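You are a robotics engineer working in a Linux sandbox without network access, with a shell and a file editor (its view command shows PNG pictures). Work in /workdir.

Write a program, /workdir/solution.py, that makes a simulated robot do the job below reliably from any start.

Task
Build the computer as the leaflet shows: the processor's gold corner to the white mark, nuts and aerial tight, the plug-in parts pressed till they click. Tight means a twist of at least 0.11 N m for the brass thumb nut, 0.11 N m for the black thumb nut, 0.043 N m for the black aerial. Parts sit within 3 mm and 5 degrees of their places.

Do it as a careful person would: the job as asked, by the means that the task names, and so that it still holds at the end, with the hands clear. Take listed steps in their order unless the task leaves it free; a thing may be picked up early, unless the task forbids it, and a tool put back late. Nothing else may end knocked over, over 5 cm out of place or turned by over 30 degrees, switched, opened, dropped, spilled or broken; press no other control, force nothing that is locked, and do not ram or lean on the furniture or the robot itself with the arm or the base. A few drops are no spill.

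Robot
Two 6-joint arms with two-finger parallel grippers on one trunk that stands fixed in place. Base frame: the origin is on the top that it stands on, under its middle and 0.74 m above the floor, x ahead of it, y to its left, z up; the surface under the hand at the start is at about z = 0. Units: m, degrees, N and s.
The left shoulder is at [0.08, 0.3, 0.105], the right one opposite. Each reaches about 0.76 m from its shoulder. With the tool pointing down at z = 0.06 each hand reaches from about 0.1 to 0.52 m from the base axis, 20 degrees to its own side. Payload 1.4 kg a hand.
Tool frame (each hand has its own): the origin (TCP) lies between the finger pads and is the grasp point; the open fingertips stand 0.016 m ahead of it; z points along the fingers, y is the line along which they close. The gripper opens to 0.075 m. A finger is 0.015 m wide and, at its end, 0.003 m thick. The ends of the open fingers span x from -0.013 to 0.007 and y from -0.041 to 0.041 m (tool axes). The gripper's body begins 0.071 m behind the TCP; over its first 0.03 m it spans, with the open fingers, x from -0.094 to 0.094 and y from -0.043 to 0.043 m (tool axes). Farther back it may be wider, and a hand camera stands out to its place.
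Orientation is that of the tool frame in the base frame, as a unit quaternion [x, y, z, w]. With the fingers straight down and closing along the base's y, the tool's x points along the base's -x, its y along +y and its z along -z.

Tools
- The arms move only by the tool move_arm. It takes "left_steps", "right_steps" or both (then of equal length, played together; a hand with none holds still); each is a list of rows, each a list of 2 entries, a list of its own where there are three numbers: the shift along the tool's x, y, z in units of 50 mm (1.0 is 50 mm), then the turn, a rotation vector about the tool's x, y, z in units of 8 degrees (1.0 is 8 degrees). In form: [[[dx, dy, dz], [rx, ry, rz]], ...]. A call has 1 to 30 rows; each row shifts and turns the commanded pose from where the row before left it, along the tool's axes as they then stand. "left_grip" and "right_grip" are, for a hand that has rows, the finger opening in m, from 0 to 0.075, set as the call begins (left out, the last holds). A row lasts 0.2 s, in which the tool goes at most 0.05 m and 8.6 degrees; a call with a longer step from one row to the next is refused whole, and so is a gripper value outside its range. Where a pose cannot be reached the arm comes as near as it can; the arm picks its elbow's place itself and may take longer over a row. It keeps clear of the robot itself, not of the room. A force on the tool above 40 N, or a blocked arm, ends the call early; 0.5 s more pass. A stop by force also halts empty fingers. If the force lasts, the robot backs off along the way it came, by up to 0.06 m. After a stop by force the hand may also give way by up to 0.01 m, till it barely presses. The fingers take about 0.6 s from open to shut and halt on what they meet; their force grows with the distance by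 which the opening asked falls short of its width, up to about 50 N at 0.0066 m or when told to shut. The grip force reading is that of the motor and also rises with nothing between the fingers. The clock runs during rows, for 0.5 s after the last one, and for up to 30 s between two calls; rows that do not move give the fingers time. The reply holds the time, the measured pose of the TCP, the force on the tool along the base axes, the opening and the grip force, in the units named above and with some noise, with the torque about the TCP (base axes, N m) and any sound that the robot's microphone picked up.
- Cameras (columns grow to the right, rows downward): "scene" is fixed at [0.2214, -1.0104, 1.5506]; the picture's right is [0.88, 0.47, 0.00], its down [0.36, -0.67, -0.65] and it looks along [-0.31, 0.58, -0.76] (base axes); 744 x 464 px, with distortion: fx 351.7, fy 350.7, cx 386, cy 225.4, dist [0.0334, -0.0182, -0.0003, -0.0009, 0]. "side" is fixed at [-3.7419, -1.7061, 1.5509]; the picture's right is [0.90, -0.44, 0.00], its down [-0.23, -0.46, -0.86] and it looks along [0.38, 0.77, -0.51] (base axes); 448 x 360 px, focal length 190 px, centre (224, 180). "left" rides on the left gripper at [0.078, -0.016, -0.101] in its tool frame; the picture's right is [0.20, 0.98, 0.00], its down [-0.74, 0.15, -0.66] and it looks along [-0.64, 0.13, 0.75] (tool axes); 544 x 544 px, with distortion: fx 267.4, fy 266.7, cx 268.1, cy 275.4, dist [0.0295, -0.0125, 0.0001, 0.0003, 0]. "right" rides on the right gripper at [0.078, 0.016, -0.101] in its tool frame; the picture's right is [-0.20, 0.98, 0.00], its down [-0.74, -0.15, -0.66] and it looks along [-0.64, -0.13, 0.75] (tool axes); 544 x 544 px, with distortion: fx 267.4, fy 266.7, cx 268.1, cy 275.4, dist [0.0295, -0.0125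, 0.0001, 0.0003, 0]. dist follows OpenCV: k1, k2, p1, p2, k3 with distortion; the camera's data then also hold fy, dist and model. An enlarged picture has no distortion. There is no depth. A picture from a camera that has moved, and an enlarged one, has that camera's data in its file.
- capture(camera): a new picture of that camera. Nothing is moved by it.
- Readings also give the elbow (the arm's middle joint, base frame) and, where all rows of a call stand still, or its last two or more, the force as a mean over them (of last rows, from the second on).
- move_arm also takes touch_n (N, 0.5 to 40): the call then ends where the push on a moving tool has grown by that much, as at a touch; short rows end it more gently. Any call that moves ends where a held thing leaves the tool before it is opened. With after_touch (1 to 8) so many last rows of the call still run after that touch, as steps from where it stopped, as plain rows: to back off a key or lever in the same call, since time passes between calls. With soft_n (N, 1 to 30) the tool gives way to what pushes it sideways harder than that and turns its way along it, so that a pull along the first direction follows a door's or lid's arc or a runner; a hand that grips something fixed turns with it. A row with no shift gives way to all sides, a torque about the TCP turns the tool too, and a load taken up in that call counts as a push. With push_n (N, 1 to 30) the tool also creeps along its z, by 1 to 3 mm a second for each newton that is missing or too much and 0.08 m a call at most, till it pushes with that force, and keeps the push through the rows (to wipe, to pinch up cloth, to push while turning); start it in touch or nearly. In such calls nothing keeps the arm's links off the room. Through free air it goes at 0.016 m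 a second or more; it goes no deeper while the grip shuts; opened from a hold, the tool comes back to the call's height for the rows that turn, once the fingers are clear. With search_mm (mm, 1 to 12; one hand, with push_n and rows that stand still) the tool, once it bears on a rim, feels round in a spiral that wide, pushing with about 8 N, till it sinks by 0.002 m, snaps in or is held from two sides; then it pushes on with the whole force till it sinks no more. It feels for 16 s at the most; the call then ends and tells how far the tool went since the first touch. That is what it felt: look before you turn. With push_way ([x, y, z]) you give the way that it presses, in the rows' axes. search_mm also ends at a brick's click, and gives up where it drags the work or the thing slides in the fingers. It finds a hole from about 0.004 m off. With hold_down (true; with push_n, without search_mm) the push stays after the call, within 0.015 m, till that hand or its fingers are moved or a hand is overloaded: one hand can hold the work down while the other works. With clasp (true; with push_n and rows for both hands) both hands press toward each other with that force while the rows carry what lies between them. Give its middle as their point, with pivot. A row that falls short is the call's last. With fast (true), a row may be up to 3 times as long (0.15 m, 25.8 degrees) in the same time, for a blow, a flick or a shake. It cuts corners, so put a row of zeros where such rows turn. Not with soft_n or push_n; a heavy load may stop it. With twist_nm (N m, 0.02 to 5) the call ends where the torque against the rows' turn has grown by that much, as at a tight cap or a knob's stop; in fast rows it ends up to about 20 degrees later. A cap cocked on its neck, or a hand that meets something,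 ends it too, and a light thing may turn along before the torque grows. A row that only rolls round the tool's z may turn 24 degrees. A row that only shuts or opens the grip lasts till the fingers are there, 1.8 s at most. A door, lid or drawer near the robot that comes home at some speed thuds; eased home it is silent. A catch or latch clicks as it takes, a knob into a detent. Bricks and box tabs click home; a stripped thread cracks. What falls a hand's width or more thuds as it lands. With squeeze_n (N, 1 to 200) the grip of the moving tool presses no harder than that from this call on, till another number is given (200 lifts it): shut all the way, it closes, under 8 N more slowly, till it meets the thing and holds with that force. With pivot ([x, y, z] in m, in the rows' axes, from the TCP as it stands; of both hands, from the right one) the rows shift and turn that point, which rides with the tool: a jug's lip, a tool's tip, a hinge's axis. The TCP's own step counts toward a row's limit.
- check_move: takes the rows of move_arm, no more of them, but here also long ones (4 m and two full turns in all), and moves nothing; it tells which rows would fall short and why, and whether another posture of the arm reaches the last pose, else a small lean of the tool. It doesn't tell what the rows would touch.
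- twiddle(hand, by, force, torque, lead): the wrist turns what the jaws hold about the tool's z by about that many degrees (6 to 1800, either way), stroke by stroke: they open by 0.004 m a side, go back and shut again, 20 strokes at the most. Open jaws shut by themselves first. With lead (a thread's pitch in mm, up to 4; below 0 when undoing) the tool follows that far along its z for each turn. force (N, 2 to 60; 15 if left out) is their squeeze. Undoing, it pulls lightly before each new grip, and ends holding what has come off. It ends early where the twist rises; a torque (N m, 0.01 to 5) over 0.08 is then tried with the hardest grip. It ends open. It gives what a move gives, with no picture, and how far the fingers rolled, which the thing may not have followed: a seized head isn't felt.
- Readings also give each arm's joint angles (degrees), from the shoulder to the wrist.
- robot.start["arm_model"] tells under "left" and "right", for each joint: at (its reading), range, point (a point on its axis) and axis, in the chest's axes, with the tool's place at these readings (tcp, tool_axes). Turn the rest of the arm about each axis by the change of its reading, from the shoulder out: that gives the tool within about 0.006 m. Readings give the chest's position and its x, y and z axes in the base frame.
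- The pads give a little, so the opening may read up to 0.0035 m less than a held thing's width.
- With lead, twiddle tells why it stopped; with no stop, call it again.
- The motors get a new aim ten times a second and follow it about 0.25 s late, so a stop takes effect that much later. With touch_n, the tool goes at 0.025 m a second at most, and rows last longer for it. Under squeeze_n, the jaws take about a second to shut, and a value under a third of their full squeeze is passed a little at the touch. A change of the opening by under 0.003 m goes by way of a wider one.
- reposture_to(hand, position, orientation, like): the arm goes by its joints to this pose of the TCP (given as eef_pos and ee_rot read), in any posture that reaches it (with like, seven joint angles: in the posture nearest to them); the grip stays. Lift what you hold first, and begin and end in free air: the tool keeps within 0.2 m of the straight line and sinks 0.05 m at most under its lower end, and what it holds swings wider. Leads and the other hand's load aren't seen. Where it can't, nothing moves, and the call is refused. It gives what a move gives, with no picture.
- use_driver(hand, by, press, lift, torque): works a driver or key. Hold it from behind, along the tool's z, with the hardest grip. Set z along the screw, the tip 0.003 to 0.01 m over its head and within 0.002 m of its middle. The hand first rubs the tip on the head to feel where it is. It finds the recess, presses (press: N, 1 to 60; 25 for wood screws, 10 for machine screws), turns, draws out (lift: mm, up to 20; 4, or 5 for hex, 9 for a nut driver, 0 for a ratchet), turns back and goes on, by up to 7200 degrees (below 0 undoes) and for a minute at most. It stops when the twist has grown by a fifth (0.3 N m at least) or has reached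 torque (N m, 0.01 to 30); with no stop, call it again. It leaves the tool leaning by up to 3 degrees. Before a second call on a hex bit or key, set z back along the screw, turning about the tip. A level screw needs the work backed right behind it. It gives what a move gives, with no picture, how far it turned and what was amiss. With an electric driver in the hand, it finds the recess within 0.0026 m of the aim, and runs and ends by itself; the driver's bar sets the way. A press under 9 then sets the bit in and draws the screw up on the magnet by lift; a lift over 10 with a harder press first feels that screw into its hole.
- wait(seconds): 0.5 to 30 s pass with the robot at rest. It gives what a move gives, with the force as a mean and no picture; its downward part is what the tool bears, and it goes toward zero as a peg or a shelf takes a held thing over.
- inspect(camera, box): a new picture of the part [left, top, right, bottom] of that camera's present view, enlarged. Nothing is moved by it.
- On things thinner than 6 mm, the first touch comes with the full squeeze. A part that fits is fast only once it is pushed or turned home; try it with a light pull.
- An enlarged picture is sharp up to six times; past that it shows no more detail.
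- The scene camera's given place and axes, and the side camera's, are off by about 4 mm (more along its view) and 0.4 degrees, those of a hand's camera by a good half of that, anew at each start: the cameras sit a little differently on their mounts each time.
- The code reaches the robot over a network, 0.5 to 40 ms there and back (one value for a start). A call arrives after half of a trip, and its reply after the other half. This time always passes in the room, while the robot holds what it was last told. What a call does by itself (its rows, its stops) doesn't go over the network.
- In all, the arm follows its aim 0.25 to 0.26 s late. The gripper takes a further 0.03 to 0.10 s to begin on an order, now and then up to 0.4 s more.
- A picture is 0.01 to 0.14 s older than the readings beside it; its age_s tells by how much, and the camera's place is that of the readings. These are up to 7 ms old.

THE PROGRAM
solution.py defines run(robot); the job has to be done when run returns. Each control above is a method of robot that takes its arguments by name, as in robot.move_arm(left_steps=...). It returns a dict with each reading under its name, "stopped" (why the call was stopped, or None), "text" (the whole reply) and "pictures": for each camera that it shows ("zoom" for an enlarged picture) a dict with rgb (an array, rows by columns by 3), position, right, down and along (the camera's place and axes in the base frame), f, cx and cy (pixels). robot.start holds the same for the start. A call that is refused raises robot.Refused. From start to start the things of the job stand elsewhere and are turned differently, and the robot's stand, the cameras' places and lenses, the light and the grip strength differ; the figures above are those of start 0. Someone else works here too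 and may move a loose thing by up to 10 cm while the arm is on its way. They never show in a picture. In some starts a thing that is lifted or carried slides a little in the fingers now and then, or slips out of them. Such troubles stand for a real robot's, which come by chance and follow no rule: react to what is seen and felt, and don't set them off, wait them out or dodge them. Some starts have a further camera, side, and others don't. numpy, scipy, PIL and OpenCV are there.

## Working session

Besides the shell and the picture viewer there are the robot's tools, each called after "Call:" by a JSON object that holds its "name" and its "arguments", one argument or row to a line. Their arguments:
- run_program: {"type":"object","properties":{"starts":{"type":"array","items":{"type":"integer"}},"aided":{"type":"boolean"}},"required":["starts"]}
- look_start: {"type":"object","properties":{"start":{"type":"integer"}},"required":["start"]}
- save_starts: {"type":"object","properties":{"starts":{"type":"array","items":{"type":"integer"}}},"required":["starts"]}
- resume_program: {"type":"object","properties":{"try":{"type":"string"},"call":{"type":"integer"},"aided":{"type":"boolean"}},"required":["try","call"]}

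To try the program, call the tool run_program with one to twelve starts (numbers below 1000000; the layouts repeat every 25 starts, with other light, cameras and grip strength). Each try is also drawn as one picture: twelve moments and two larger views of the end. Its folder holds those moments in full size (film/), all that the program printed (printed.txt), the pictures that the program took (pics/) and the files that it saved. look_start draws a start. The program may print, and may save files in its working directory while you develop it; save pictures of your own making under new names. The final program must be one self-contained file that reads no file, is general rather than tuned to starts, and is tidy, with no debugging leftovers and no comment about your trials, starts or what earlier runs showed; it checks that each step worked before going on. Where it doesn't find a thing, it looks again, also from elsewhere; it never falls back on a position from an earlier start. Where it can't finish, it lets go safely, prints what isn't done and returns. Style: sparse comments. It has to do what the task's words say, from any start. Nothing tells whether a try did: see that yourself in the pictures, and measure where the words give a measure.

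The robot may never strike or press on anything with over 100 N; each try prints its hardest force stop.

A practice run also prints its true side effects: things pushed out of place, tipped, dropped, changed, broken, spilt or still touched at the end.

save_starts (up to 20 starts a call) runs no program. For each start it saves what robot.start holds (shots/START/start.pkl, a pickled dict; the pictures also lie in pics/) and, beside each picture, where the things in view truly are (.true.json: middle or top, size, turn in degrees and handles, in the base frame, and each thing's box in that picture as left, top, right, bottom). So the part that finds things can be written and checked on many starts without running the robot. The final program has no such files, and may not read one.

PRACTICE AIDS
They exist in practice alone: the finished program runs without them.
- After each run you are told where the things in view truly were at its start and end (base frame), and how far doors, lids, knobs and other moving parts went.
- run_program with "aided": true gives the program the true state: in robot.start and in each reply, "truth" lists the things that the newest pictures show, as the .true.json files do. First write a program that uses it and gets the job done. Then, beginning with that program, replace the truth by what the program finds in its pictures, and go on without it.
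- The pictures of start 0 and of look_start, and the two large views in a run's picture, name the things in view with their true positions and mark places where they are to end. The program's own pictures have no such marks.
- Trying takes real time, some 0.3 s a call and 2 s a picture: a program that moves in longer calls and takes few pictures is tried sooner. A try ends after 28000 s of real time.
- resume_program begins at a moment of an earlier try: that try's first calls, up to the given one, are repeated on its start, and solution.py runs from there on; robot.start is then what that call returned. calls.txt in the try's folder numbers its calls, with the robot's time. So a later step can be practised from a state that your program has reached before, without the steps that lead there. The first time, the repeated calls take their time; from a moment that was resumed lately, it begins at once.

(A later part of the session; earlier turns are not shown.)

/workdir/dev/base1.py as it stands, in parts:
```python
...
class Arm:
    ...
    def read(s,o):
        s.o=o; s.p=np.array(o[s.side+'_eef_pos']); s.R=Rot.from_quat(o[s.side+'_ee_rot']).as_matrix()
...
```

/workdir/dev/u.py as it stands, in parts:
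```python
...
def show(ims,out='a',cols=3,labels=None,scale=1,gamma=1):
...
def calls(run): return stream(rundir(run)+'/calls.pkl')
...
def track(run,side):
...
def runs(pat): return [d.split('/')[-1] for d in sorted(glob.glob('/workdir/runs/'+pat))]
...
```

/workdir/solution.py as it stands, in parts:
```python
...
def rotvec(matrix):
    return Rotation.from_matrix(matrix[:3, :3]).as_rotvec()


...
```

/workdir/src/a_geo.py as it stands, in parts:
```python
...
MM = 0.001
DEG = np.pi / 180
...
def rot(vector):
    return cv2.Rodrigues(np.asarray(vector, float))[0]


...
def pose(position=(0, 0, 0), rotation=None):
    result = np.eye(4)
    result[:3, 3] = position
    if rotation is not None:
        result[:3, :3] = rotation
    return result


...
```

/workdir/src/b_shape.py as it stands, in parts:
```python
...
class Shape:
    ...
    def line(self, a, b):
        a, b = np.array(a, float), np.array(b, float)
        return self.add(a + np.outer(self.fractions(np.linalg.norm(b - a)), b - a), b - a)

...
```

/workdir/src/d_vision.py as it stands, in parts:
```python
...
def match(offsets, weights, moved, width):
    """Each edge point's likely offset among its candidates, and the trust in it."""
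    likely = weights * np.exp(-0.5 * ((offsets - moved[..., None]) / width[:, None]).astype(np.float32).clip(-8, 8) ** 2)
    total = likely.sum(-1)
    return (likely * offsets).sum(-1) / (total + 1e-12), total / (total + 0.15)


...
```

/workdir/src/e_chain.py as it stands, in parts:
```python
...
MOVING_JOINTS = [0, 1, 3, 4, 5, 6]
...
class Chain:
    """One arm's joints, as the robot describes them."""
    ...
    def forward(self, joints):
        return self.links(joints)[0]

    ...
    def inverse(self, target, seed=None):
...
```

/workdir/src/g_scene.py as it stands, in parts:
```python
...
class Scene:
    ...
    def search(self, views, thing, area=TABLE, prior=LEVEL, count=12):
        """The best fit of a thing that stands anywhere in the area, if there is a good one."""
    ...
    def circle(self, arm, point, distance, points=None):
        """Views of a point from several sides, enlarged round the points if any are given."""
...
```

```bash
cd /workdir; cat > dev/fm.py <<'E'
import sys,re,glob,collections,numpy as np
np.set_printoptions(suppress=True,linewidth=200,precision=1)
D=collections.defaultdict(list)
for d in sorted(glob.glob('/workdir/runs/'+sys.argv[1])):
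    L=open(d+'/log.txt').read().split('\n')
    for i,l in enumerate(L):
        m=re.match(r'\[\d+\] spot (.*?) [\d.]+ ',l)
        if m and all('settle' in x for x in L[i+1:i+4]):
            v=[np.array(re.search(r'\((.*?)\)',x)[1].split(),float) for x in L[i+1:i+4]]
            D[m[1]].append(np.concatenate(v))
for k,v in D.items():
    v=np.array(v); print(f'{k:14s}',len(v),'mean',v.mean(0),'max lat',[np.hypot(v[:,3*j],v[:,3*j+1]).max().round(1) for j in range(3)])
E
python dev/fm.py '022_*'; echo; python dev/fm.py '035_*'; sed -n '/def travel/,/def steer/p' src_bak_0310/f_arm.py
```

```text
main board     13 mean [-1.  -0.1 -2.9 -0.7 -0.3 -2.  -0.1 -0.3 -1. ] max lat [np.float64(2.7), np.float64(1.8), np.float64(1.1)]
brass nut      25 mean [ 0.3  0.   0.   0.1 -0.  -0.1  0.2 -0.1  0.1] max lat [np.float64(6.1), np.float64(3.4), np.float64(1.5)]
processor      9 mean [-1.1 -0.3 -0.2 -0.  -0.  -0.2  0.1 -0.   0.2] max lat [np.float64(3.5), np.float64(1.1), np.float64(0.7)]
heat sink      9 mean [-0.9 -0.2  0.1 -0.3  0.   0.4  0.  -0.2  0.2] max lat [np.float64(2.7), np.float64(1.3), np.float64(1.1)]
black nut      17 mean [-1.3  0.8 -0.3 -0.4  0.4  0.  -0.   0.2  0.1] max lat [np.float64(4.1), np.float64(2.2), np.float64(1.6)]
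power supply   8 mean [-1.  -0.1  0.3 -0.3  0.2  0.  -0.4 -0.  -0.2] max lat [np.float64(3.6), np.float64(1.1), np.float64(0.7)]
fan            7 mean [-0.2 -0.1 -0.2 -0.2 -0.  -0.3  0.2  0.2  0.2] max lat [np.float64(2.4), np.float64(1.4), np.float64(1.6)]
memory stick   14 mean [-1.5 -0.  -0.6 -0.6  0.2 -0.1  0.   0.1  0.1] max lat [np.float64(4.7), np.float64(3.3), np.float64(0.9)]
disk           14 mean [-2.3  0.4 -3.9 -0.9  0.1 -2.2  0.1  0.2 -0.3] max lat [np.float64(4.4), np.float64(2.1), np.float64(1.4)]
network card   7 mean [-1.7  0.6 -0.2 -0.9  0.6 -0.5  0.3  0.   0.3] max lat [np.float64(5.0), np.float64(3.3), np.float64(1.4)]
boot stick     7 mean [-4.2  0.9 -2.5 -2.   0.3 -1.3  0.1  0.3 -0.4] max lat [np.float64(6.1), np.float64(4.0), np.float64(1.2)]
aerial         7 mean [-4.   0.6 -2.  -1.7  0.2 -1.5 -0.5  0.   0.2] max lat [np.float64(6.8), np.float64(4.3), np.float64(1.6)]

main board     14 mean [ 0.1  0.4 -0.2 -0.1  0.  -0.6  0.2 -0.2 -0.4] max lat [np.float64(1.5), np.float64(1.1), np.float64(2.2)]
brass nut      33 mean [ 0.1  0.5 -0.1  0.1  0.1 -0.3  0.2  0.  -0.1] max lat [np.float64(3.9), np.float64(1.9), np.float64(1.7)]
processor      19 mean [-0.4 -0.2 -0.1  0.1 -0.2 -0.  -0.2 -0.2 -0.1] max lat [np.float64(2.4), np.float64(1.7), np.float64(1.9)]
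heat sink      19 mean [-0.5  0.2 -0.1 -0.1  0.1 -0.3 -0.1 -0.1  0.6] max lat [np.float64(2.7), np.float64(1.3), np.float64(0.9)]
black nut      21 mean [ 0.6  0.1 -0.1  0.6 -0.  -0.2  0.3  0.2  0.1] max lat [np.float64(6.7), np.float64(3.8), np.float64(2.1)]
power supply   11 mean [ 1.4 -0.4 -0.1  0.7  0.1 -0.2  0.4 -0.2  0. ] max lat [np.float64(9.7), np.float64(6.0), np.float64(2.7)]
fan            10 mean [ 0.  -0.6 -0.3  0.1 -0.3 -0.1  0.2  0.3 -0.1] max lat [np.float64(3.1), np.float64(1.5), np.float64(1.8)]
memory stick   21 mean [ 2.   0.4  0.7  0.7  0.5 -0.8  0.4  0.4  0.4] max lat [np.float64(9.4), np.float64(6.7), np.float64(4.8)]
disk           19 mean [ 2.3 -0.8 -0.2  1.  -0.4 -0.7  0.8 -0.1  0.3] max lat [np.float64(8.9), np.float64(6.0), np.float64(5.7)]
network card   10 mean [ 3.5 -0.4  0.9  2.3 -0.1 -0.8  1.8 -0.1  2.1] max lat [np.float64(10.3), np.float64(7.4), np.float64(5.7)]
boot stick     7 mean [ 0.8  0.3  0.3  0.2  0.2 -0.4 -0.1 -0.   0.2] max lat [np.float64(2.6), np.float64(1.3), np.float64(1.3)]
aerial         7 mean [ 0.9  0.2 -0.2  0.1  0.4  0.1  0.2 -0.3  1.1] max lat [np.float64(2.4), np.float64(1.0), np.float64(2.6)]
    def travel(self, tool, grip=None):
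        """Goes up, over whatever is in the way, and down to the pose."""
        self.shift = np.eye(4)
        self.refresh()
        goal = self.solve(tool)
        goal = self.eased(tool) if goal is None else goal
        if goal is None:
            raise Trouble(f"the {self.side} arm cannot reach that far")
        points = np.vstack([hand_points(0.075)[::3], *(apply(part.local, part.shape.points) for part in self.load())])
        for height in (90, 120, 150, 180, 220, 260):
            up, down = self.climb(self.joints, height), self.climb(goal, height)
            swept = np.vstack([apply(self.calibration.tool(joints), points) for joints in self.between([up[-1], down[-1]], 20)])
            if (swept[:, 2].min() > 60 * MM and clearance(swept, self.surroundings()) > 22
                    and self.allows([*up, down[-1]])):
                break
        self.trim = self.sag(goal) + self.strain(goal, -DRAG, PINCH)
        self.parked = False
        legs = [(up[1:], 0, None), (down[::-1], 3, grip)] if grip and up[1:] else [(up[1:] + down[::-1], 3, grip)]
        for stations, rest, opening in legs:
            self.send([joints + self.trim for joints in stations], rest=rest, grip=opening)

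    def strain(self, joints, force, point):
        """The offsets of the joints' commands that exert an upward force at a point in the tool's axes."""
        lever = self.chain.forward(joints)[:3, :3] @ point
        return self.chain.jacobian(joints).T @ np.r_[UP, np.cross(lever, UP)] * force / STIFFNESS

    def sag(self, joints):
        return sum((self.strain(joints, part.weight, part.local[:3, 3]) for part in self.load()), np.zeros(6))

    def steer(self, tool, point, free=True):
```

```bash
cd /workdir; cat dev/logger.py | head -90; ./py <<'E'
from u import *
for r,a,b in (('035_start106',1013,1023),('035_start104',938,946),('035_start110',1452,1460)):
    ch,T=track(r,'right')
    for n,c,q,q0,o in T:
        if a<=n<=b: print(n,c.round(1),(c-q).round(2))
    print()
E
```

```text
import pickle as _pickle, time as _time, traceback as _tb, base64 as _b64
_LOGF = [None]; _CALL = [0]; _LAST = [None]; _TIME = [0]
def note(*a):
    if _LOGF[0] is None: _LOGF[0] = open('log.txt', 'a')
    print(f'[{_CALL[0]}]', *['(' + ' '.join(f'{y:g}' for y in np.round(x, 2) + 0.0) + ')' if isinstance(x, np.ndarray) else round(float(x), 2) if isinstance(x, (float, np.floating)) else x for x in a], file=_LOGF[0], flush=True)
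def keep(tag, **k):
    with open('keep.pkl', 'ab') as f: _pickle.dump(dict(tag=tag, call=_CALL[0], **k), f)
def tw(t): return np.r_[t[:3] / MM, t[3:] / DEG].round(2)
def tp(t): return tw(np.r_[t[:3, 3], rotvec(t)])
def _things(arm): return [(t.name, t.place, t.base is arm) for t in arm.things]
def _flush():
    if _LAST[0]:
        call, v = _LAST[0]; keep('after', view=call, camera=v.camera, things=_things(v.arm)); _LAST[0] = None
class _Proxy:
    def __init__(s, robot):
        s._r = robot; s.start = robot.start; s.Refused = robot.Refused; s._f = open('calls.pkl', 'wb'); s._put('start', {}, robot.start)
    def _put(s, name, kw, o):
        o = dict(o); s.last = o
        if 'pictures' in o: o['pictures'] = {k: {a: b for a, b in v.items() if a != 'rgb'} for k, v in o['pictures'].items()}
        _pickle.dump((_CALL[0], name, kw, o), s._f); s._f.flush()
    def __getattr__(s, name):
        def call(**kw):
            _flush(); _CALL[0] += 1
            try: o = getattr(s._r, name)(**kw)
            except s.Refused as e:
                note('REFUSED', name, str(e)); s._put(name, kw, {'refused': str(e)}); raise
            s._put(name, kw, o); _TIME[0] = o.get('t', _TIME[0])
            extra = [l for l in o['text'].split('\n') if l and not l.startswith(('t:', 'left_', 'right_', 'chest', 'left joints', 'right joints', 'stops so far', 'stopped in'))]
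            if name not in ('capture', 'inspect', 'check_move') and (extra or o.get('stopped')): note('>>', name, o.get('t'), o.get('stopped'), ' | '.join(extra))
            return o
        return call
_look = Arm.look
def _look2(self, *a, **k):
    v = _look(self, *a, **k)
    keep('view', side=self.side, camera=v.camera, mount=self.mount, opening=self.opening, joints=self.joints, shift=self.shift, things=_things(self))
    _LAST[0] = _CALL[0], v
    return v
Arm.look = _look2
def truth(job, part, tag=''):
    c = [t for t in job.left.robot.last.get('truth') or [] if all(w in t['name'] for w in part.name.split())]
    if c:
        t = min(c, key=lambda t: np.linalg.norm(t['centre'][:2] - part.place[:2, 3]))
        note('TRUE', tag, np.array(t['centre']) / MM, 'yaw', t['yaw'], 'tilt', t.get('tilt'), np.array(t['foot_top_z']) / MM, {k: v for k, v in t.items() if k not in ('name', 'centre', 'yaw', 'tilt', 'foot_top_z', 'box', 'size')} or '')
_steps = Job.steps
def _steps2(job):
    out = _steps(job)
    if not job.handlings: return out
    only = _ONLY.get(round(float(job.left.robot.start['pictures']['scene']['position'][0]), 4), _ONLY.get(None)) if isinstance(_ONLY, dict) else _ONLY
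    for n in only or []:
        if n.startswith('x_'): globals()[n](job)
    only = [n for n in only or [] if not n.startswith('x_')]
    return [m for n in only for m in out if n.replace('_', ' ') in m[0]] if only else out
Job.steps = _steps2
_run = run
def run(robot):
    t0 = _time.process_time(); p = _Proxy(robot)
    try: _run(p)
    except Exception: note(_tb.format_exc()); print(_tb.format_exc()[-200:])
    note('===== end', _TIME[0]); _flush()
1017 [12.3 23.1 88.8 61.8 89.3  8.9] [-1.28 -0.03  4.02 -3.89 -0.16 -0.79]
1020 [12.7 23.9 91.4 58.2 89.7  9.1] [-1.18 -0.18  4.3  -4.23  0.02 -0.77]
1021 [12.7 24.1 91.9 57.6 89.7  9.1] [-1.22 -0.08  4.2  -4.12 -0.01 -0.81]
1022 [12.3 23.9 93.5 56.3 89.7  8.8] [-1.32 -0.17  3.58 -3.75  0.05 -1.  ]
1023 [11.9 24.1 94.4 55.  89.6  8.4] [-1.61  0.    4.56 -4.89  0.01 -1.29]
Traceback (most recent call last):
  File "/workdir/dev/_tmp13952.py", line 4, in <module>
    ch,T=track(r,'right')
         ~~~~~^^^^^^^^^^^
  File "/workdir/dev/u.py", line 205, in track
    out.append((n,ch.inverse(T,q0)/DEG,ch.inverse(rd(o),q0)/DEG,q0/DEG,o))
                  ~~~~~~~~~~~~~~~~^~~~
TypeError: unsupported operand type(s) for /: 'NoneType' and 'float'
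```

```bash
cd /workdir; grep -c '>> .*stopped in' runs/035_*/log.txt | tr '\n' ' '; cat >> dev/u.py <<'E'
def track(run,side):
    C=calls(run); s=C[0][3]; ch=Chain(s['arm_model'][side],np.array(s['chest position']))
    rd=lambda o:pose(o[side+'_eef_pos'],Rotation.from_quat(o[side+'_ee_rot']).as_matrix())
    T=rd(s); out=[]
    for n,name,kw,o in C[1:]:
        if name=='reposture_to' and kw['hand']==side: T=pose(kw['position'],Rotation.from_quat(kw['orientation']).as_matrix())
        if side+'_steps' in kw and name=='move_arm' and 'text' in o:
            for a,b in kw[side+'_steps']: T=T@pose(np.array(a)*.05,rot(np.array(b)*8*DEG))
            q0=np.array(o[side+'_joint angles'])[MOVING_JOINTS]*DEG
            a,b=ch.inverse(T,q0),ch.inverse(rd(o),q0)
            if a is not None and b is not None: out.append((n,a/DEG,b/DEG,q0/DEG,o))
    return ch,out
E
./py <<'E'
from u import *
for r,a,b in (('035_start106',1013,1023),('035_start104',938,946),('035_start110',1452,1460)):
    ch,T=track(r,'right')
    for n,c,q,q0,o in T:
        if a<=n<=b: print(n,c.round(1),(c-q).round(2))
    print()
E
```

```text
runs/035_start100/log.txt:0 runs/035_start101/log.txt:3 runs/035_start102/log.txt:0 runs/035_start103/log.txt:1 runs/035_start104/log.txt:1 runs/035_start105/log.txt:1 runs/035_start106/log.txt:2 runs/035_start107/log.txt:1 runs/035_start108/log.txt:1 runs/035_start109/log.txt:5 runs/035_start110/log.txt:2 runs/035_start111/log.txt:2 1017 [12.5 23.4 85.4 65.7 89.2  9. ] [-1.05  0.27  0.58 -0.01 -0.22 -0.69]
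1020 [12.9 24.  88.3 62.  89.6  9.2] [-0.95 -0.11  1.17 -0.42 -0.04 -0.67]
1021 [12.9 24.1 88.9 61.4 89.6  9.2] [-0.99 -0.05  1.12 -0.31 -0.07 -0.71]
1022 [12.5 23.8 90.5 60.  89.6  8.9] [-1.08 -0.23  0.61  0.04 -0.01 -0.9 ]
1023 [12.1 24.  91.6 58.8 89.6  8.5] [-1.37 -0.14  1.68 -1.12 -0.04 -1.18]

940 [41.8 33.6 53.8 81.9 94.4 43.2] [ 0.98 -0.96  0.58 -0.42  0.31  0.87]
941 [-3.6 14.1 85.8 59.7 89.5  1.2] [ 0.77 -1.43  1.54 -0.51  0.25  0.64]
944 [-3.5 14.  86.7 58.6 89.7  1.3] [ 0.85 -1.52  2.05 -0.57  0.33  0.59]
945 [-3.5 14.  87.4 57.9 89.7  1.3] [ 0.77 -1.56  1.76 -0.57  0.31  0.63]
946 [-3.1 13.3 89.1 57.  89.8  1.6] [ 1.04 -1.56  1.61 -0.45  0.52  0.87]

1454 [ 41.9   3.1  95.8  71.6 102.5  35.9] [ 0.65 -1.18  1.36  0.   -0.03  1.24]
1455 [ -7.6  13.9  93.4  75.8  79.9 -98.5] [-0.43 -2.22  3.21 -1.07 -0.59 -0.4 ]
1458 [ -7.4  14.4  94.9  74.2  80.  -98.5] [-0.42 -1.81  2.98 -0.93 -0.42 -0.24]
1459 [ -7.4  14.5  95.5  73.5  80.  -98.5] [-0.33 -1.76  2.85 -0.87 -0.43 -0.15]
1460 [ -7.4  14.   97.1  72.3  80.  -98.4] [-0.37 -2.2   2.77 -0.72 -0.31 -0.02]
```

```bash
cd /workdir; for s in 104 106 110 101 109; do grep -h '>> .*stopped in\|REFUSED\|reposture\|out of reach' runs/035_start$s/log.txt | cut -c1-330; echo; done; ./py <<'E'
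from u import *
for r in ('035_start106','035_start104','035_start110','035_start102','035_start100'):
    ch,T=track(r,'right'); print(r)
    n=np.array([t[0] for t in T]); d=np.array([t[1]-t[2] for t in T])
    for a in range(0,n.max(),200):
        m=(n>=a)&(n<a+200)
        if m.sum()>10: print(a,m.sum(),np.median(d[m],0).round(2),d[m].std(0).round(2))
E
```

```text
[600] >> move_arm 897.3 stopped in row 7 (right hand): the held thing left the tool; the commanded pose is now the measured one 

[228] >> move_arm 365.1 stopped in row 29 (right hand): the held thing left the tool; the commanded pose is now the measured one 
[589] >> move_arm 829.7 stopped in row 8 (left hand): the held thing left the tool; the commanded pose is now the measured one 

[90] >> move_arm 133.1 stopped in row 10 (left hand): the held thing left the tool; the commanded pose is now the measured one 
[529] >> move_arm 775.3 stopped in row 2 (left hand): the force on the tool passed its limit at 40 N (the readings are from after the stop); the commanded pose is now the measured one 

[91] >> move_arm 134.4 stopped in row 10 (left hand): the held thing left the tool; the commanded pose is now the measured one 
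[226] >> move_arm 368.8 stopped in row 13 (right hand): the held thing left the tool; the commanded pose is now the measured one 
[227] >> reposture_to 369.5 stopped (right hand): the held thing left the tool; the commanded pose is now the measured one stopped (right hand): the held thing left the tool; the commanded pose is now the measured one
[638] >> move_arm 1040.7 stopped in row 10 (right hand): the held thing left the tool; the commanded pose is now the measured one 

[192] >> move_arm 308.3 stopped in row 10 (right hand): the held thing left the tool; the commanded pose is now the measured one 
[346] >> move_arm 551.1 stopped in row 7 (right hand): the held thing left the tool; the commanded pose is now the measured one 
[590] >> move_arm 902.9 stopped in row 9 (right hand): the held thing left the tool; the commanded pose is now the measured one 
[597] >> move_arm 913.4 stopped in row 9 (right hand): the held thing left the tool; the commanded pose is now the measured one 
[781] >> move_arm 1198.3 stopped in row 10 (right hand): the held thing left the tool; the commanded pose is now the measured one 

035_start106
0 81 [ 0.09 -0.25  0.16 -0.05  0.04  0.01] [0.18 0.34 0.5  0.38 0.31 0.75]
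200 156 [ 0.02  0.46 -0.03  0.09 -0.08  0.03] [0.17 0.52 0.51 0.53 0.22 0.35]
400 106 [-0.05  0.1   0.16 -0.39  0.01  0.11] [0.21 0.58 0.51 0.58 0.19 0.66]
600 118 [-0.58 -0.81  1.91 -1.07 -0.14 -0.13] [0.23 0.94 1.41 0.88 0.35 0.69]
800 141 [-0.84 -1.51  2.25 -0.91 -0.39 -0.41] [0.4  0.76 1.1  0.8  0.43 0.92]
1000 53 [-1.66  0.6   2.02 -1.27  0.06 -1.38] [0.38 1.43 0.97 0.89 1.36 0.46]
035_start104
0 85 [ 0.03 -0.13  0.08 -0.11  0.09  0.06] [0.19 0.38 0.58 0.44 0.14 0.76]
200 86 [ 0.16 -1.05  1.3  -0.52  0.03  0.27] [0.39 0.5  0.67 0.67 0.15 0.71]
400 175 [ 0.24 -2.18  3.19 -1.35  0.12  0.43] [0.31 0.69 1.34 0.9  0.23 0.4 ]
600 168 [ 0.44  0.16 -0.28  0.14  0.03  0.63] [0.59 1.69 2.98 3.12 2.12 5.23]
800 99 [ 0.92 -0.51  0.93 -0.17  0.3   0.8 ] [0.31 1.3  1.19 0.52 1.54 0.52]
1000 184 [ 0.9  -0.85  1.24  1.46  0.56  0.68] [0.15 0.5  0.42 1.28 0.26 0.24]
1200 156 [ 0.97 -0.94  1.24  1.51  0.55  0.7 ] [0.18 0.47 0.38 1.39 0.32 0.24]
1400 186 [ 0.89 -0.58  1.01  2.05  0.71  0.62] [0.21 0.46 0.45 1.54 0.32 0.24]
035_start110
0 41 [ 0.03 -0.47  0.28 -0.09  0.1   0.07] [0.24 0.5  0.53 0.54 0.18 0.31]
200 187 [-0.13 -0.94  1.73 -1.    0.03  0.27] [0.15 0.39 0.82 0.49 0.35 0.5 ]
400 38 [-0.07 -1.15  1.9  -1.04  0.11  0.56] [0.19 0.3  0.58 0.45 0.48 1.03]
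600 135 [ 0.28 -1.66  3.57 -2.21  0.16  0.65] [0.19 0.75 1.01 0.98 0.26 0.29]
800 189 [ 0.39 -2.18  4.48 -2.49  0.26  0.79] [0.14 0.64 1.08 1.   0.33 0.52]
1000 172 [ 0.59 -1.53  2.2  -0.88  0.08  1.02] [0.36 0.56 0.79 0.82 0.6  0.78]
1200 107 [ 0.61 -1.87  2.72 -1.02 -0.02  0.83] [0.48 0.6  0.74 0.65 0.25 0.55]
1400 98 [-0.33 -1.57  3.02 -0.92 -0.14 -0.07] [0.78 1.45 1.47 0.86 0.83 0.79]
035_start102
0 79 [ 0.03 -0.16  0.02  0.03 -0.14 -0.1 ] [0.22 0.43 0.49 0.42 0.25 0.78]
200 104 [ 0.13 -0.27 -0.1   0.25 -0.12 -0.11] [0.32 0.43 0.57 0.42 0.19 0.8 ]
400 29 [ 0.49  0.09 -0.53  0.14  0.05  0.54] [0.13 0.64 1.22 0.67 0.28 0.24]
600 173 [ 0.21 -0.61 -0.04  0.1  -0.19  0.29] [0.21 0.73 1.05 0.67 0.39 0.78]
800 104 [ 0.23 -1.06  0.76 -0.38 -0.34  0.19] [0.29 0.6  0.45 0.45 0.32 0.3 ]
1000 149 [ 0.19 -0.78  0.62 -0.37 -0.22  0.34] [0.28 0.92 0.63 0.62 0.51 0.24]
1200 40 [-0.   -0.65  0.69 -0.77 -0.55  0.16] [0.33 0.56 0.8  0.45 0.37 0.48]
035_start100
0 16 [-0.07 -0.05  0.03 -0.02  0.   -0.17] [0.16 0.23 0.24 0.23 0.17 0.16]
200 105 [-0.1  -0.04  0.21 -0.19  0.03 -0.03] [0.15 0.3  0.41 0.3  0.31 0.58]
400 124 [-0.16  0.05  0.91 -0.44 -0.02 -0.17] [0.14 0.58 0.69 0.46 0.25 0.28]
600 71 [-0.37 -1.19  2.5  -1.72 -0.29 -0.23] [0.3  1.18 1.83 0.99 0.24 0.84]
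800 199 [-0.38 -2.85  6.03 -3.42 -0.23 -0.25] [0.12 0.59 1.23 0.73 0.18 0.22]
1000 80 [-0.25 -3.14  6.67 -3.81 -0.04 -0.06] [0.3  1.15 2.36 1.27 0.22 0.27]
```

```bash
cd /workdir; ./py <<'E'
from u import *
ims=[]
for r in ['035_start100','035_start110','035_start102']+runs('022_*')[:3]:
    ch,T=track(r,'right')
    n=np.array([t[0] for t in T]); d=np.array([(ch.forward(t[1]*DEG)[:3,3]-ch.forward(t[2]*DEG)[:3,3])/MM for t in T])
    im=np.full((240,1500,3),255,np.uint8)
    for y in range(-20,21,10): cv2.line(im,(0,120-5*y),(1500,120-5*y),(200,200,200))
    for x in range(0,1500,100): cv2.putText(im,str(x),(x,235),0,.4,(0,0,0))
    for k,c in enumerate([(255,0,0),(0,160,0),(0,0,255)]):
        for a,b in zip(n,d[:,k]): cv2.circle(im,(int(a),int(120-5*b)),1,c,-1)
    ims.append(im)
show(ims,cols=1,labels=['100','110','102']+runs('022_*')[:3])
E
```

```text
(no output)
```

View /workdir/tmp/a.png

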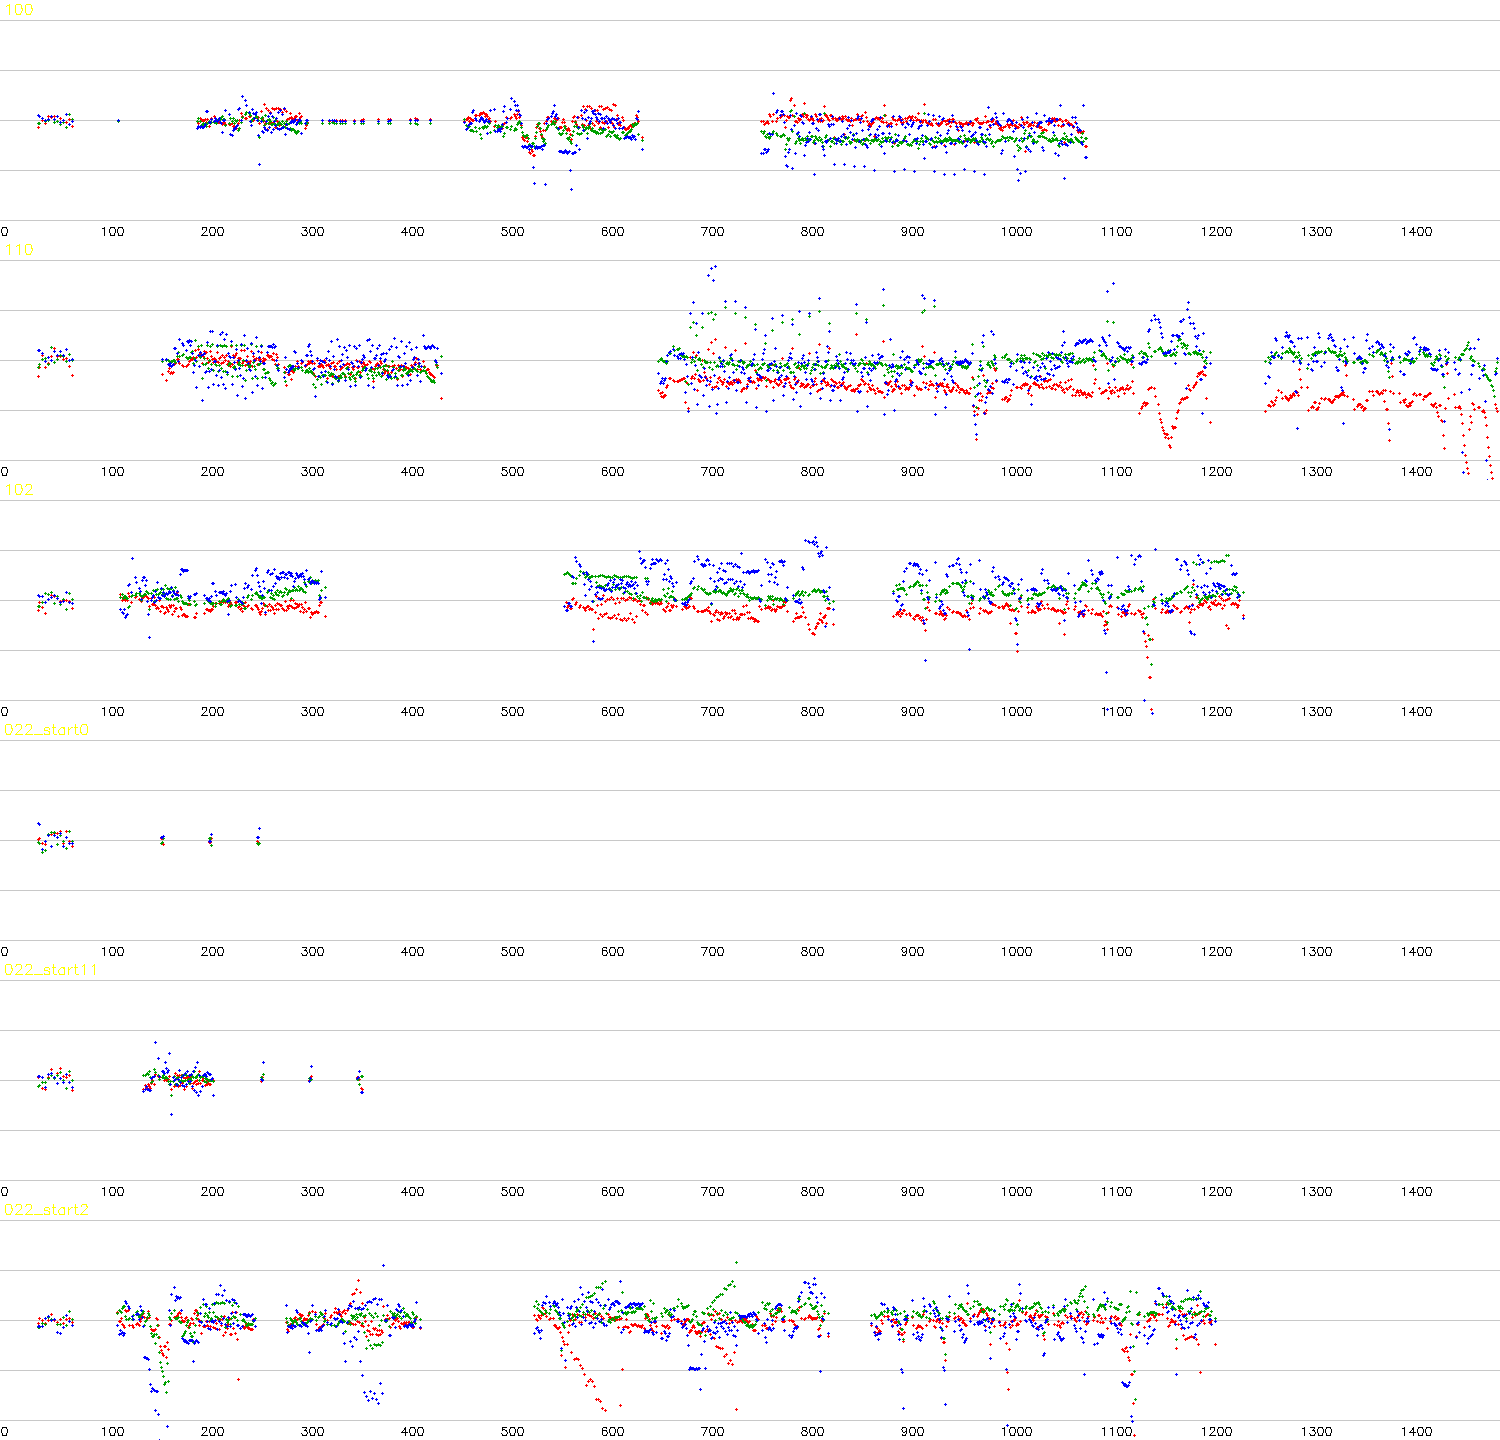

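```bash
cd /workdir; diff <(sed -n '/^class Arm/,/def grip/p' runs/022_start2/solution.py) <(sed -n '/^class Arm/,/def grip/p' runs/035_start110/solution.py); diff <(sed -n '/^def rot(/,/^def yaw_of/p' runs/022_start2/solution.py) <(sed -n '/^def rot(/,/^def yaw_of/p' runs/035_start110/solution.py);  diff <(sed -n '/^class Chain/,/^class Calib/p' runs/022_start2/solution.py) <(sed -n '/^class Chain/,/^class Calib/p' runs/035_start110/solution.py)
./py <<'E'
from u import *
for r in runs('022_*')+runs('035_*'):
  out=[]
  for side in ('right','left'):
    ch,T=track(r,side)
    n=np.array([t[0] for t in T]); 
    d=np.array([np.r_[(ch.forward(t[1]*DEG)[:3,3]-ch.forward(t[2]*DEG)[:3,3])/MM,rotvec(ch.forward(t[1]*DEG)[:3,:3]@ch.forward(t[2]*DEG)[:3,:3].T)/DEG] for t in T[-100:]])
    out+=[len(n),np.median(d,0).round(1)]
  print(r,*out)
E
```

```text
23a24,28
>     def motor(self, joints):
>         """Points round the motor that stands out from the wrist."""
>         _, axes, points = self.links(joints)
>         return points[4] + MOTOR @ np.array([axes[3], np.cross(axes[3], axes[4]), -axes[4]])
> 
022_start0 22 [-0.1 -0.6  0.5 -0.1 -0.   0. ] 47 [-1.3  1.1  2.8 -0.  -0.4  0.1]
022_start11 87 [-0.1  0.2  0.4  0.1  0.  -0.1] 65 [-0.2  0.3  0.5 -0.  -0.2  0. ]
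022_start2 780 [-0.3  2.2 -0.7  0.1  0.1 -0.1] 165 [ 0.9 -1.3  0.1 -0.1  0.   0. ]
022_start26 634 [ 1.   0.9  1.5  0.1 -0.1  0. ] 179 [-0.4  1.4 -1.  -0.2  0.1 -0.1]
022_start31 802 [ 0.   0.1 -2.2  0.1  0.1 -0. ] 158 [-1.   0.4 -1.8 -0.2  0.   0. ]
022_start34 373 [ 0.1 -0.1 -0.  -0.   0.  -0. ] 110 [ 0.2 -0.2  0.  -0.1 -0.  -0. ]
022_start38 816 [ 2.8 -2.7  4.1  0.1  0.2  0.1] 254 [ 0.2  0.7 -0.9  0.   0.1  0.1]
022_start40 1235 [-2.8  0.2 -2.1 -0.1  0.9 -0.1] 163 [-0.2 -0.4 -1.5  0.   0.   0.2]
022_start42 1024 [ 1.1 -0.2 -0.4  0.1  0.3  0.1] 158 [ 0.6  0.7  0.  -0.2  0.  -0.1]
022_start44 709 [-1.3 -0.9  0.6 -0.   0.   0.1] 169 [ 1.  -0.9 -1.   0.1 -0.   0.2]
022_start46 683 [-0.3 -2.8  0.1 -0.1 -0.1  0.2] 187 [-1.   0.4 -0.8  0.1  0.2  0.1]
022_start48 684 [ 1.9 -1.3  1.2  0.1 -0.1  0. ] 199 [-0.1  2.1 -1.4 -0.1  0.2  0.1]
035_start100 595 [-0.9 -3.9 -1.6  0.5 -0.5 -0.2] 120 [-0.5  0.9 -0.  -0.1 -0.1  0.1]
035_start101 654 [-1.6  0.9 -0.3  0.1 -0.1 -0.1] 187 [ 0.6  1.6 -3.1  0.1 -0.   0.2]
035_start102 678 [-1.6  1.3  1.9  0.7 -0.3 -0. ] 275 [ 0.9 -1.7 -0.9  0.1 -0.1 -0. ]
035_start103 793 [ 1.6 -2.  -0.1  0.2 -0.1  0.1] 282 [ 0.7  0.4 -1.   0.2  0.   0.2]
035_start104 1140 [-12.5   4.2 -10.8   0.1   3.   -0.1] 162 [-0.8  0.5 -1.5 -0.   0.1  0. ]
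035_start105 669 [-2.  -0.8 -2.   0.3  0.   0.1] 160 [-0.2  1.6 -1.9  0.3  0.1  0.1]
035_start106 655 [-1.6 -7.7 -1.5  0.1  0.3 -0.3] 185 [ 0.4  0.3 -0.7  0.   0.   0.1]
035_start107 712 [-0.1 -0.6  0.2  0.2  0.1 -0.2] 171 [-1.9  0.3 -2.1  0.1  0.1  0.2]
035_start108 691 [ 1.2  0.9 -4.3 -0.4  0.3 -0.3] 308 [-0.1 -0.1 -1.3 -0.  -0.  -0. ]
035_start109 792 [-2.5  0.3  1.8 -0.  -0.   0.1] 168 [-0.8 -0.5 -1.8  0.1  0.1  0.1]
035_start110 967 [-9.6  0.  -1.9  0.3  0.1 -0.2] 260 [-0.7  0.  -0.6 -0.1 -0.  -0.1]
035_start111 232 [-2.2 -0.2  0.8  0.2 -0.2 -0.2] 152 [ 0.4  0.1 -1.4  0.1 -0.1 -0.1]
```

```bash
cd /workdir; ./py <<'E'
from u import *
def tr(run,side,mode):
    C=calls(run); s=C[0][3]
    rd=lambda o:pose(o[side+'_eef_pos'],Rotation.from_quat(o[side+'_ee_rot']).as_matrix())
    def rnd(T,a,b): return pose(T[:3,3].round(a),Rotation.from_quat(Rotation.from_matrix(T[:3,:3]).as_quat().round(b)).as_matrix())
    T=rd(s); out=[]
    for n,name,kw,o in C[1:]:
        if name=='reposture_to' and kw['hand']==side: T=pose(kw['position'],Rotation.from_quat(kw['orientation']).as_matrix())
        if side+'_steps' in kw and name=='move_arm' and 'text' in o:
            for a,b in kw[side+'_steps']:
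                a,b=np.array(a),np.array(b)
                if mode[0]=='rows': a,b=a.round(mode[1]),b.round(mode[2])
                if mode[0]=='si': a,b=(a*.05).round(mode[1])/.05,(b*8).round(mode[2])/8
                T=T@pose(a*.05,rot(b*8*DEG))
                if mode[0]=='row': T=rnd(T,*mode[1:])
            if mode[0]=='call': T=rnd(T,*mode[1:])
            R=rd(o); out.append(np.r_[(T[:3,3]-R[:3,3])/MM,rotvec(T[:3,:3]@R[:3,:3].T)/DEG])
    return np.median(out[-250:-100],0).round(1)
for mode in (('none',),('rows',3,3),('rows',2,2),('si',4,2),('row',4,4),('row',5,5),('call',4,4),('call',4,3)):
    print(mode,*[tr(r,'right',mode) for r in ('035_start110','035_start106','035_start100','022_start38')])
E
sed -n '700,703p' runs/035_start110/calls.txt | cut -c1-600
```

```text
('none',) [-7.7  1.2  2.2  0.4 -0.3 -0.4] [ 0.9 -5.6 -0.5  0.2  0.2 -0.4] [-0.2 -4.1 -3.   0.3 -0.2 -0.1] [ 2.4 -1.6  1.8 -0.1  0.1  0.1]
('rows', 3, 3) [-8.8  0.1  2.3  0.4 -0.  -0.3] [-1.1 -4.5  0.9  0.4  0.1 -0.5] [ 1.3 -4.1 -2.6  0.2 -0.  -0.2] [ 2.7 -1.2  2.7 -0.2  0.1  0.2]
('rows', 2, 2) [-6.9  7.8 23.4 -6.   1.   0.2] [ -0.1 -16.    2.3   0.8  -2.7   1.7] [  7.9 -13.   -2.5  -1.8  -3.2   0.6] [17.4  5.4 -2.6  0.7  0.3  0.4]
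('si', 4, 2) [-3.3  1.4  1.   0.3 -0.3 -0.1] [ 2.1 -0.7  1.8  0.1 -0.1 -0.5] [ 0.3 -0.3 -0.2  0.1  0.   0. ] [-0.1 -0.3 -0.7 -0.1  0.1  0. ]
('row', 4, 4) [-7.1  1.5  3.   0.4 -0.4 -0.4] [-3.  -3.  -3.5  0.2  0.1 -0.4] [ 0.  -8.1 -3.   0.4 -0.2 -0.1] [ 1.2 -3.5  3.  -0.   0.   0.3]
('row', 5, 5) [-7.8  1.4  2.1  0.4 -0.3 -0.4] [ 1.1 -5.9 -0.8  0.2  0.2 -0.5] [-0.6 -4.2 -3.   0.3 -0.2 -0.1] [ 2.4 -1.6  1.8 -0.1  0.2  0.1]
('call', 4, 4) [-7.6  1.1  2.9  0.4 -0.3 -0.3] [ 0.5 -5.4 -1.4  0.3  0.2 -0.5] [-1.6 -4.3 -3.8  0.4 -0.2 -0.1] [ 2.  -2.2  2.3 -0.1  0.1  0.1]
('call', 4, 3) [-8.   2.2  3.1  1.1  0.5  0.1] [-0.9 -6.6  1.9  0.4  0.8  0.5] [-3.1 -2.1 -4.   0.6  0.3 -0.1] [ 0.1 -1.8  1.  -0.6 -0.4  0.7]
700 961.4 s move_arm
701 962.3 s move_arm
702 965.4 s move_arm
703 968.0 s move_arm
```

```bash
cd /workdir; ./py <<'E'
from u import *
CC={}
def tr(run,side,mode):
    C=CC.setdefault(run,None) or calls(run); CC[run]=C; s=C[0][3]
    rd=lambda o:pose(o[side+'_eef_pos'],Rotation.from_quat(o[side+'_ee_rot']).as_matrix())
    T=rd(s); out=[]
    for n,name,kw,o in C[1:]:
        if name=='reposture_to' and kw['hand']==side: T=pose(kw['position'],Rotation.from_quat(kw['orientation']).as_matrix())
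        if side+'_steps' in kw and name=='move_arm' and 'text' in o:
            for a,b in kw[side+'_steps']:
                a,b=(np.array(a)*.05).round(4),np.array(b)*8*DEG
                if mode[0]=='rad': R=rot(b.round(mode[1]))
                if mode[0]=='deg': R=rot((b/DEG).round(mode[1])*DEG)
                if mode[0]=='quat': R=Rotation.from_quat(Rotation.from_rotvec(b).as_quat().round(mode[1])).as_matrix()
                T=T@pose(a,R)
            R=rd(o); out.append(np.r_[(T[:3,3]-R[:3,3])/MM,rotvec(T[:3,:3]@R[:3,:3].T)/DEG])
    return np.median(out[-250:-100],0).round(1)
for mode in (('rad',9),('rad',4),('rad',3),('deg',1),('quat',4),('quat',5)):
    print(mode,*[tr(r,'right',mode) for r in ('035_start110','035_start106','035_start100','022_start38')])
E
```

```text
('rad', 9) [-2.8  0.8  0.1  0.4 -0.3 -0.4] [ 1.9 -0.8  2.2  0.2  0.2 -0.4] [ 0.4 -0.6  0.9  0.3 -0.2 -0.1] [ 0.3 -0.  -0.8 -0.1  0.1  0.1]
('rad', 4) [-2.6  0.8  0.6  0.3 -0.2 -0.2] [ 2.2 -0.9  2.4  0.2  0.2 -0.5] [ 0.1 -0.6  1.3  0.4 -0.1 -0. ] [ 0.4  0.1 -0.8 -0.1  0.2  0.2]
('rad', 3) [-1.  -1.   6.   0.  -5.2 -2. ] [ 5.  -4.6  5.8  0.9  0.5 -0.6] [8.1 0.4 4.2 0.2 2.7 0.2] [ 0.5 -3.4  2.   1.4 -0.3  0.5]
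('deg', 1) [-18.4  -5.   -9.3  -0.2   1.7  -1.8] [ 6.6 -1.  11.9 -1.6  2.6 -1.2] [18.6 -7.5 -2.6 -1.3 -1.  -4. ] [-0.3  1.2 -0.1 -1.7  1.2  0.7]
('quat', 4) [-2.   1.1 -0.4  0.5 -0.9 -0.1] [ 1.4 -0.8  2.9  0.5  0.  -0.2] [ 1.2 -0.6  0.5  0.4 -0.  -0.4] [ 1.4 -0.  -0.8  0.1  0.2  0.2]
('quat', 5) [-2.9  0.8  0.1  0.4 -0.3 -0.4] [ 1.8 -0.8  2.1  0.2  0.2 -0.4] [ 0.3 -0.6  0.9  0.3 -0.2 -0.1] [ 0.2 -0.1 -0.8 -0.1  0.1  0.1]
```

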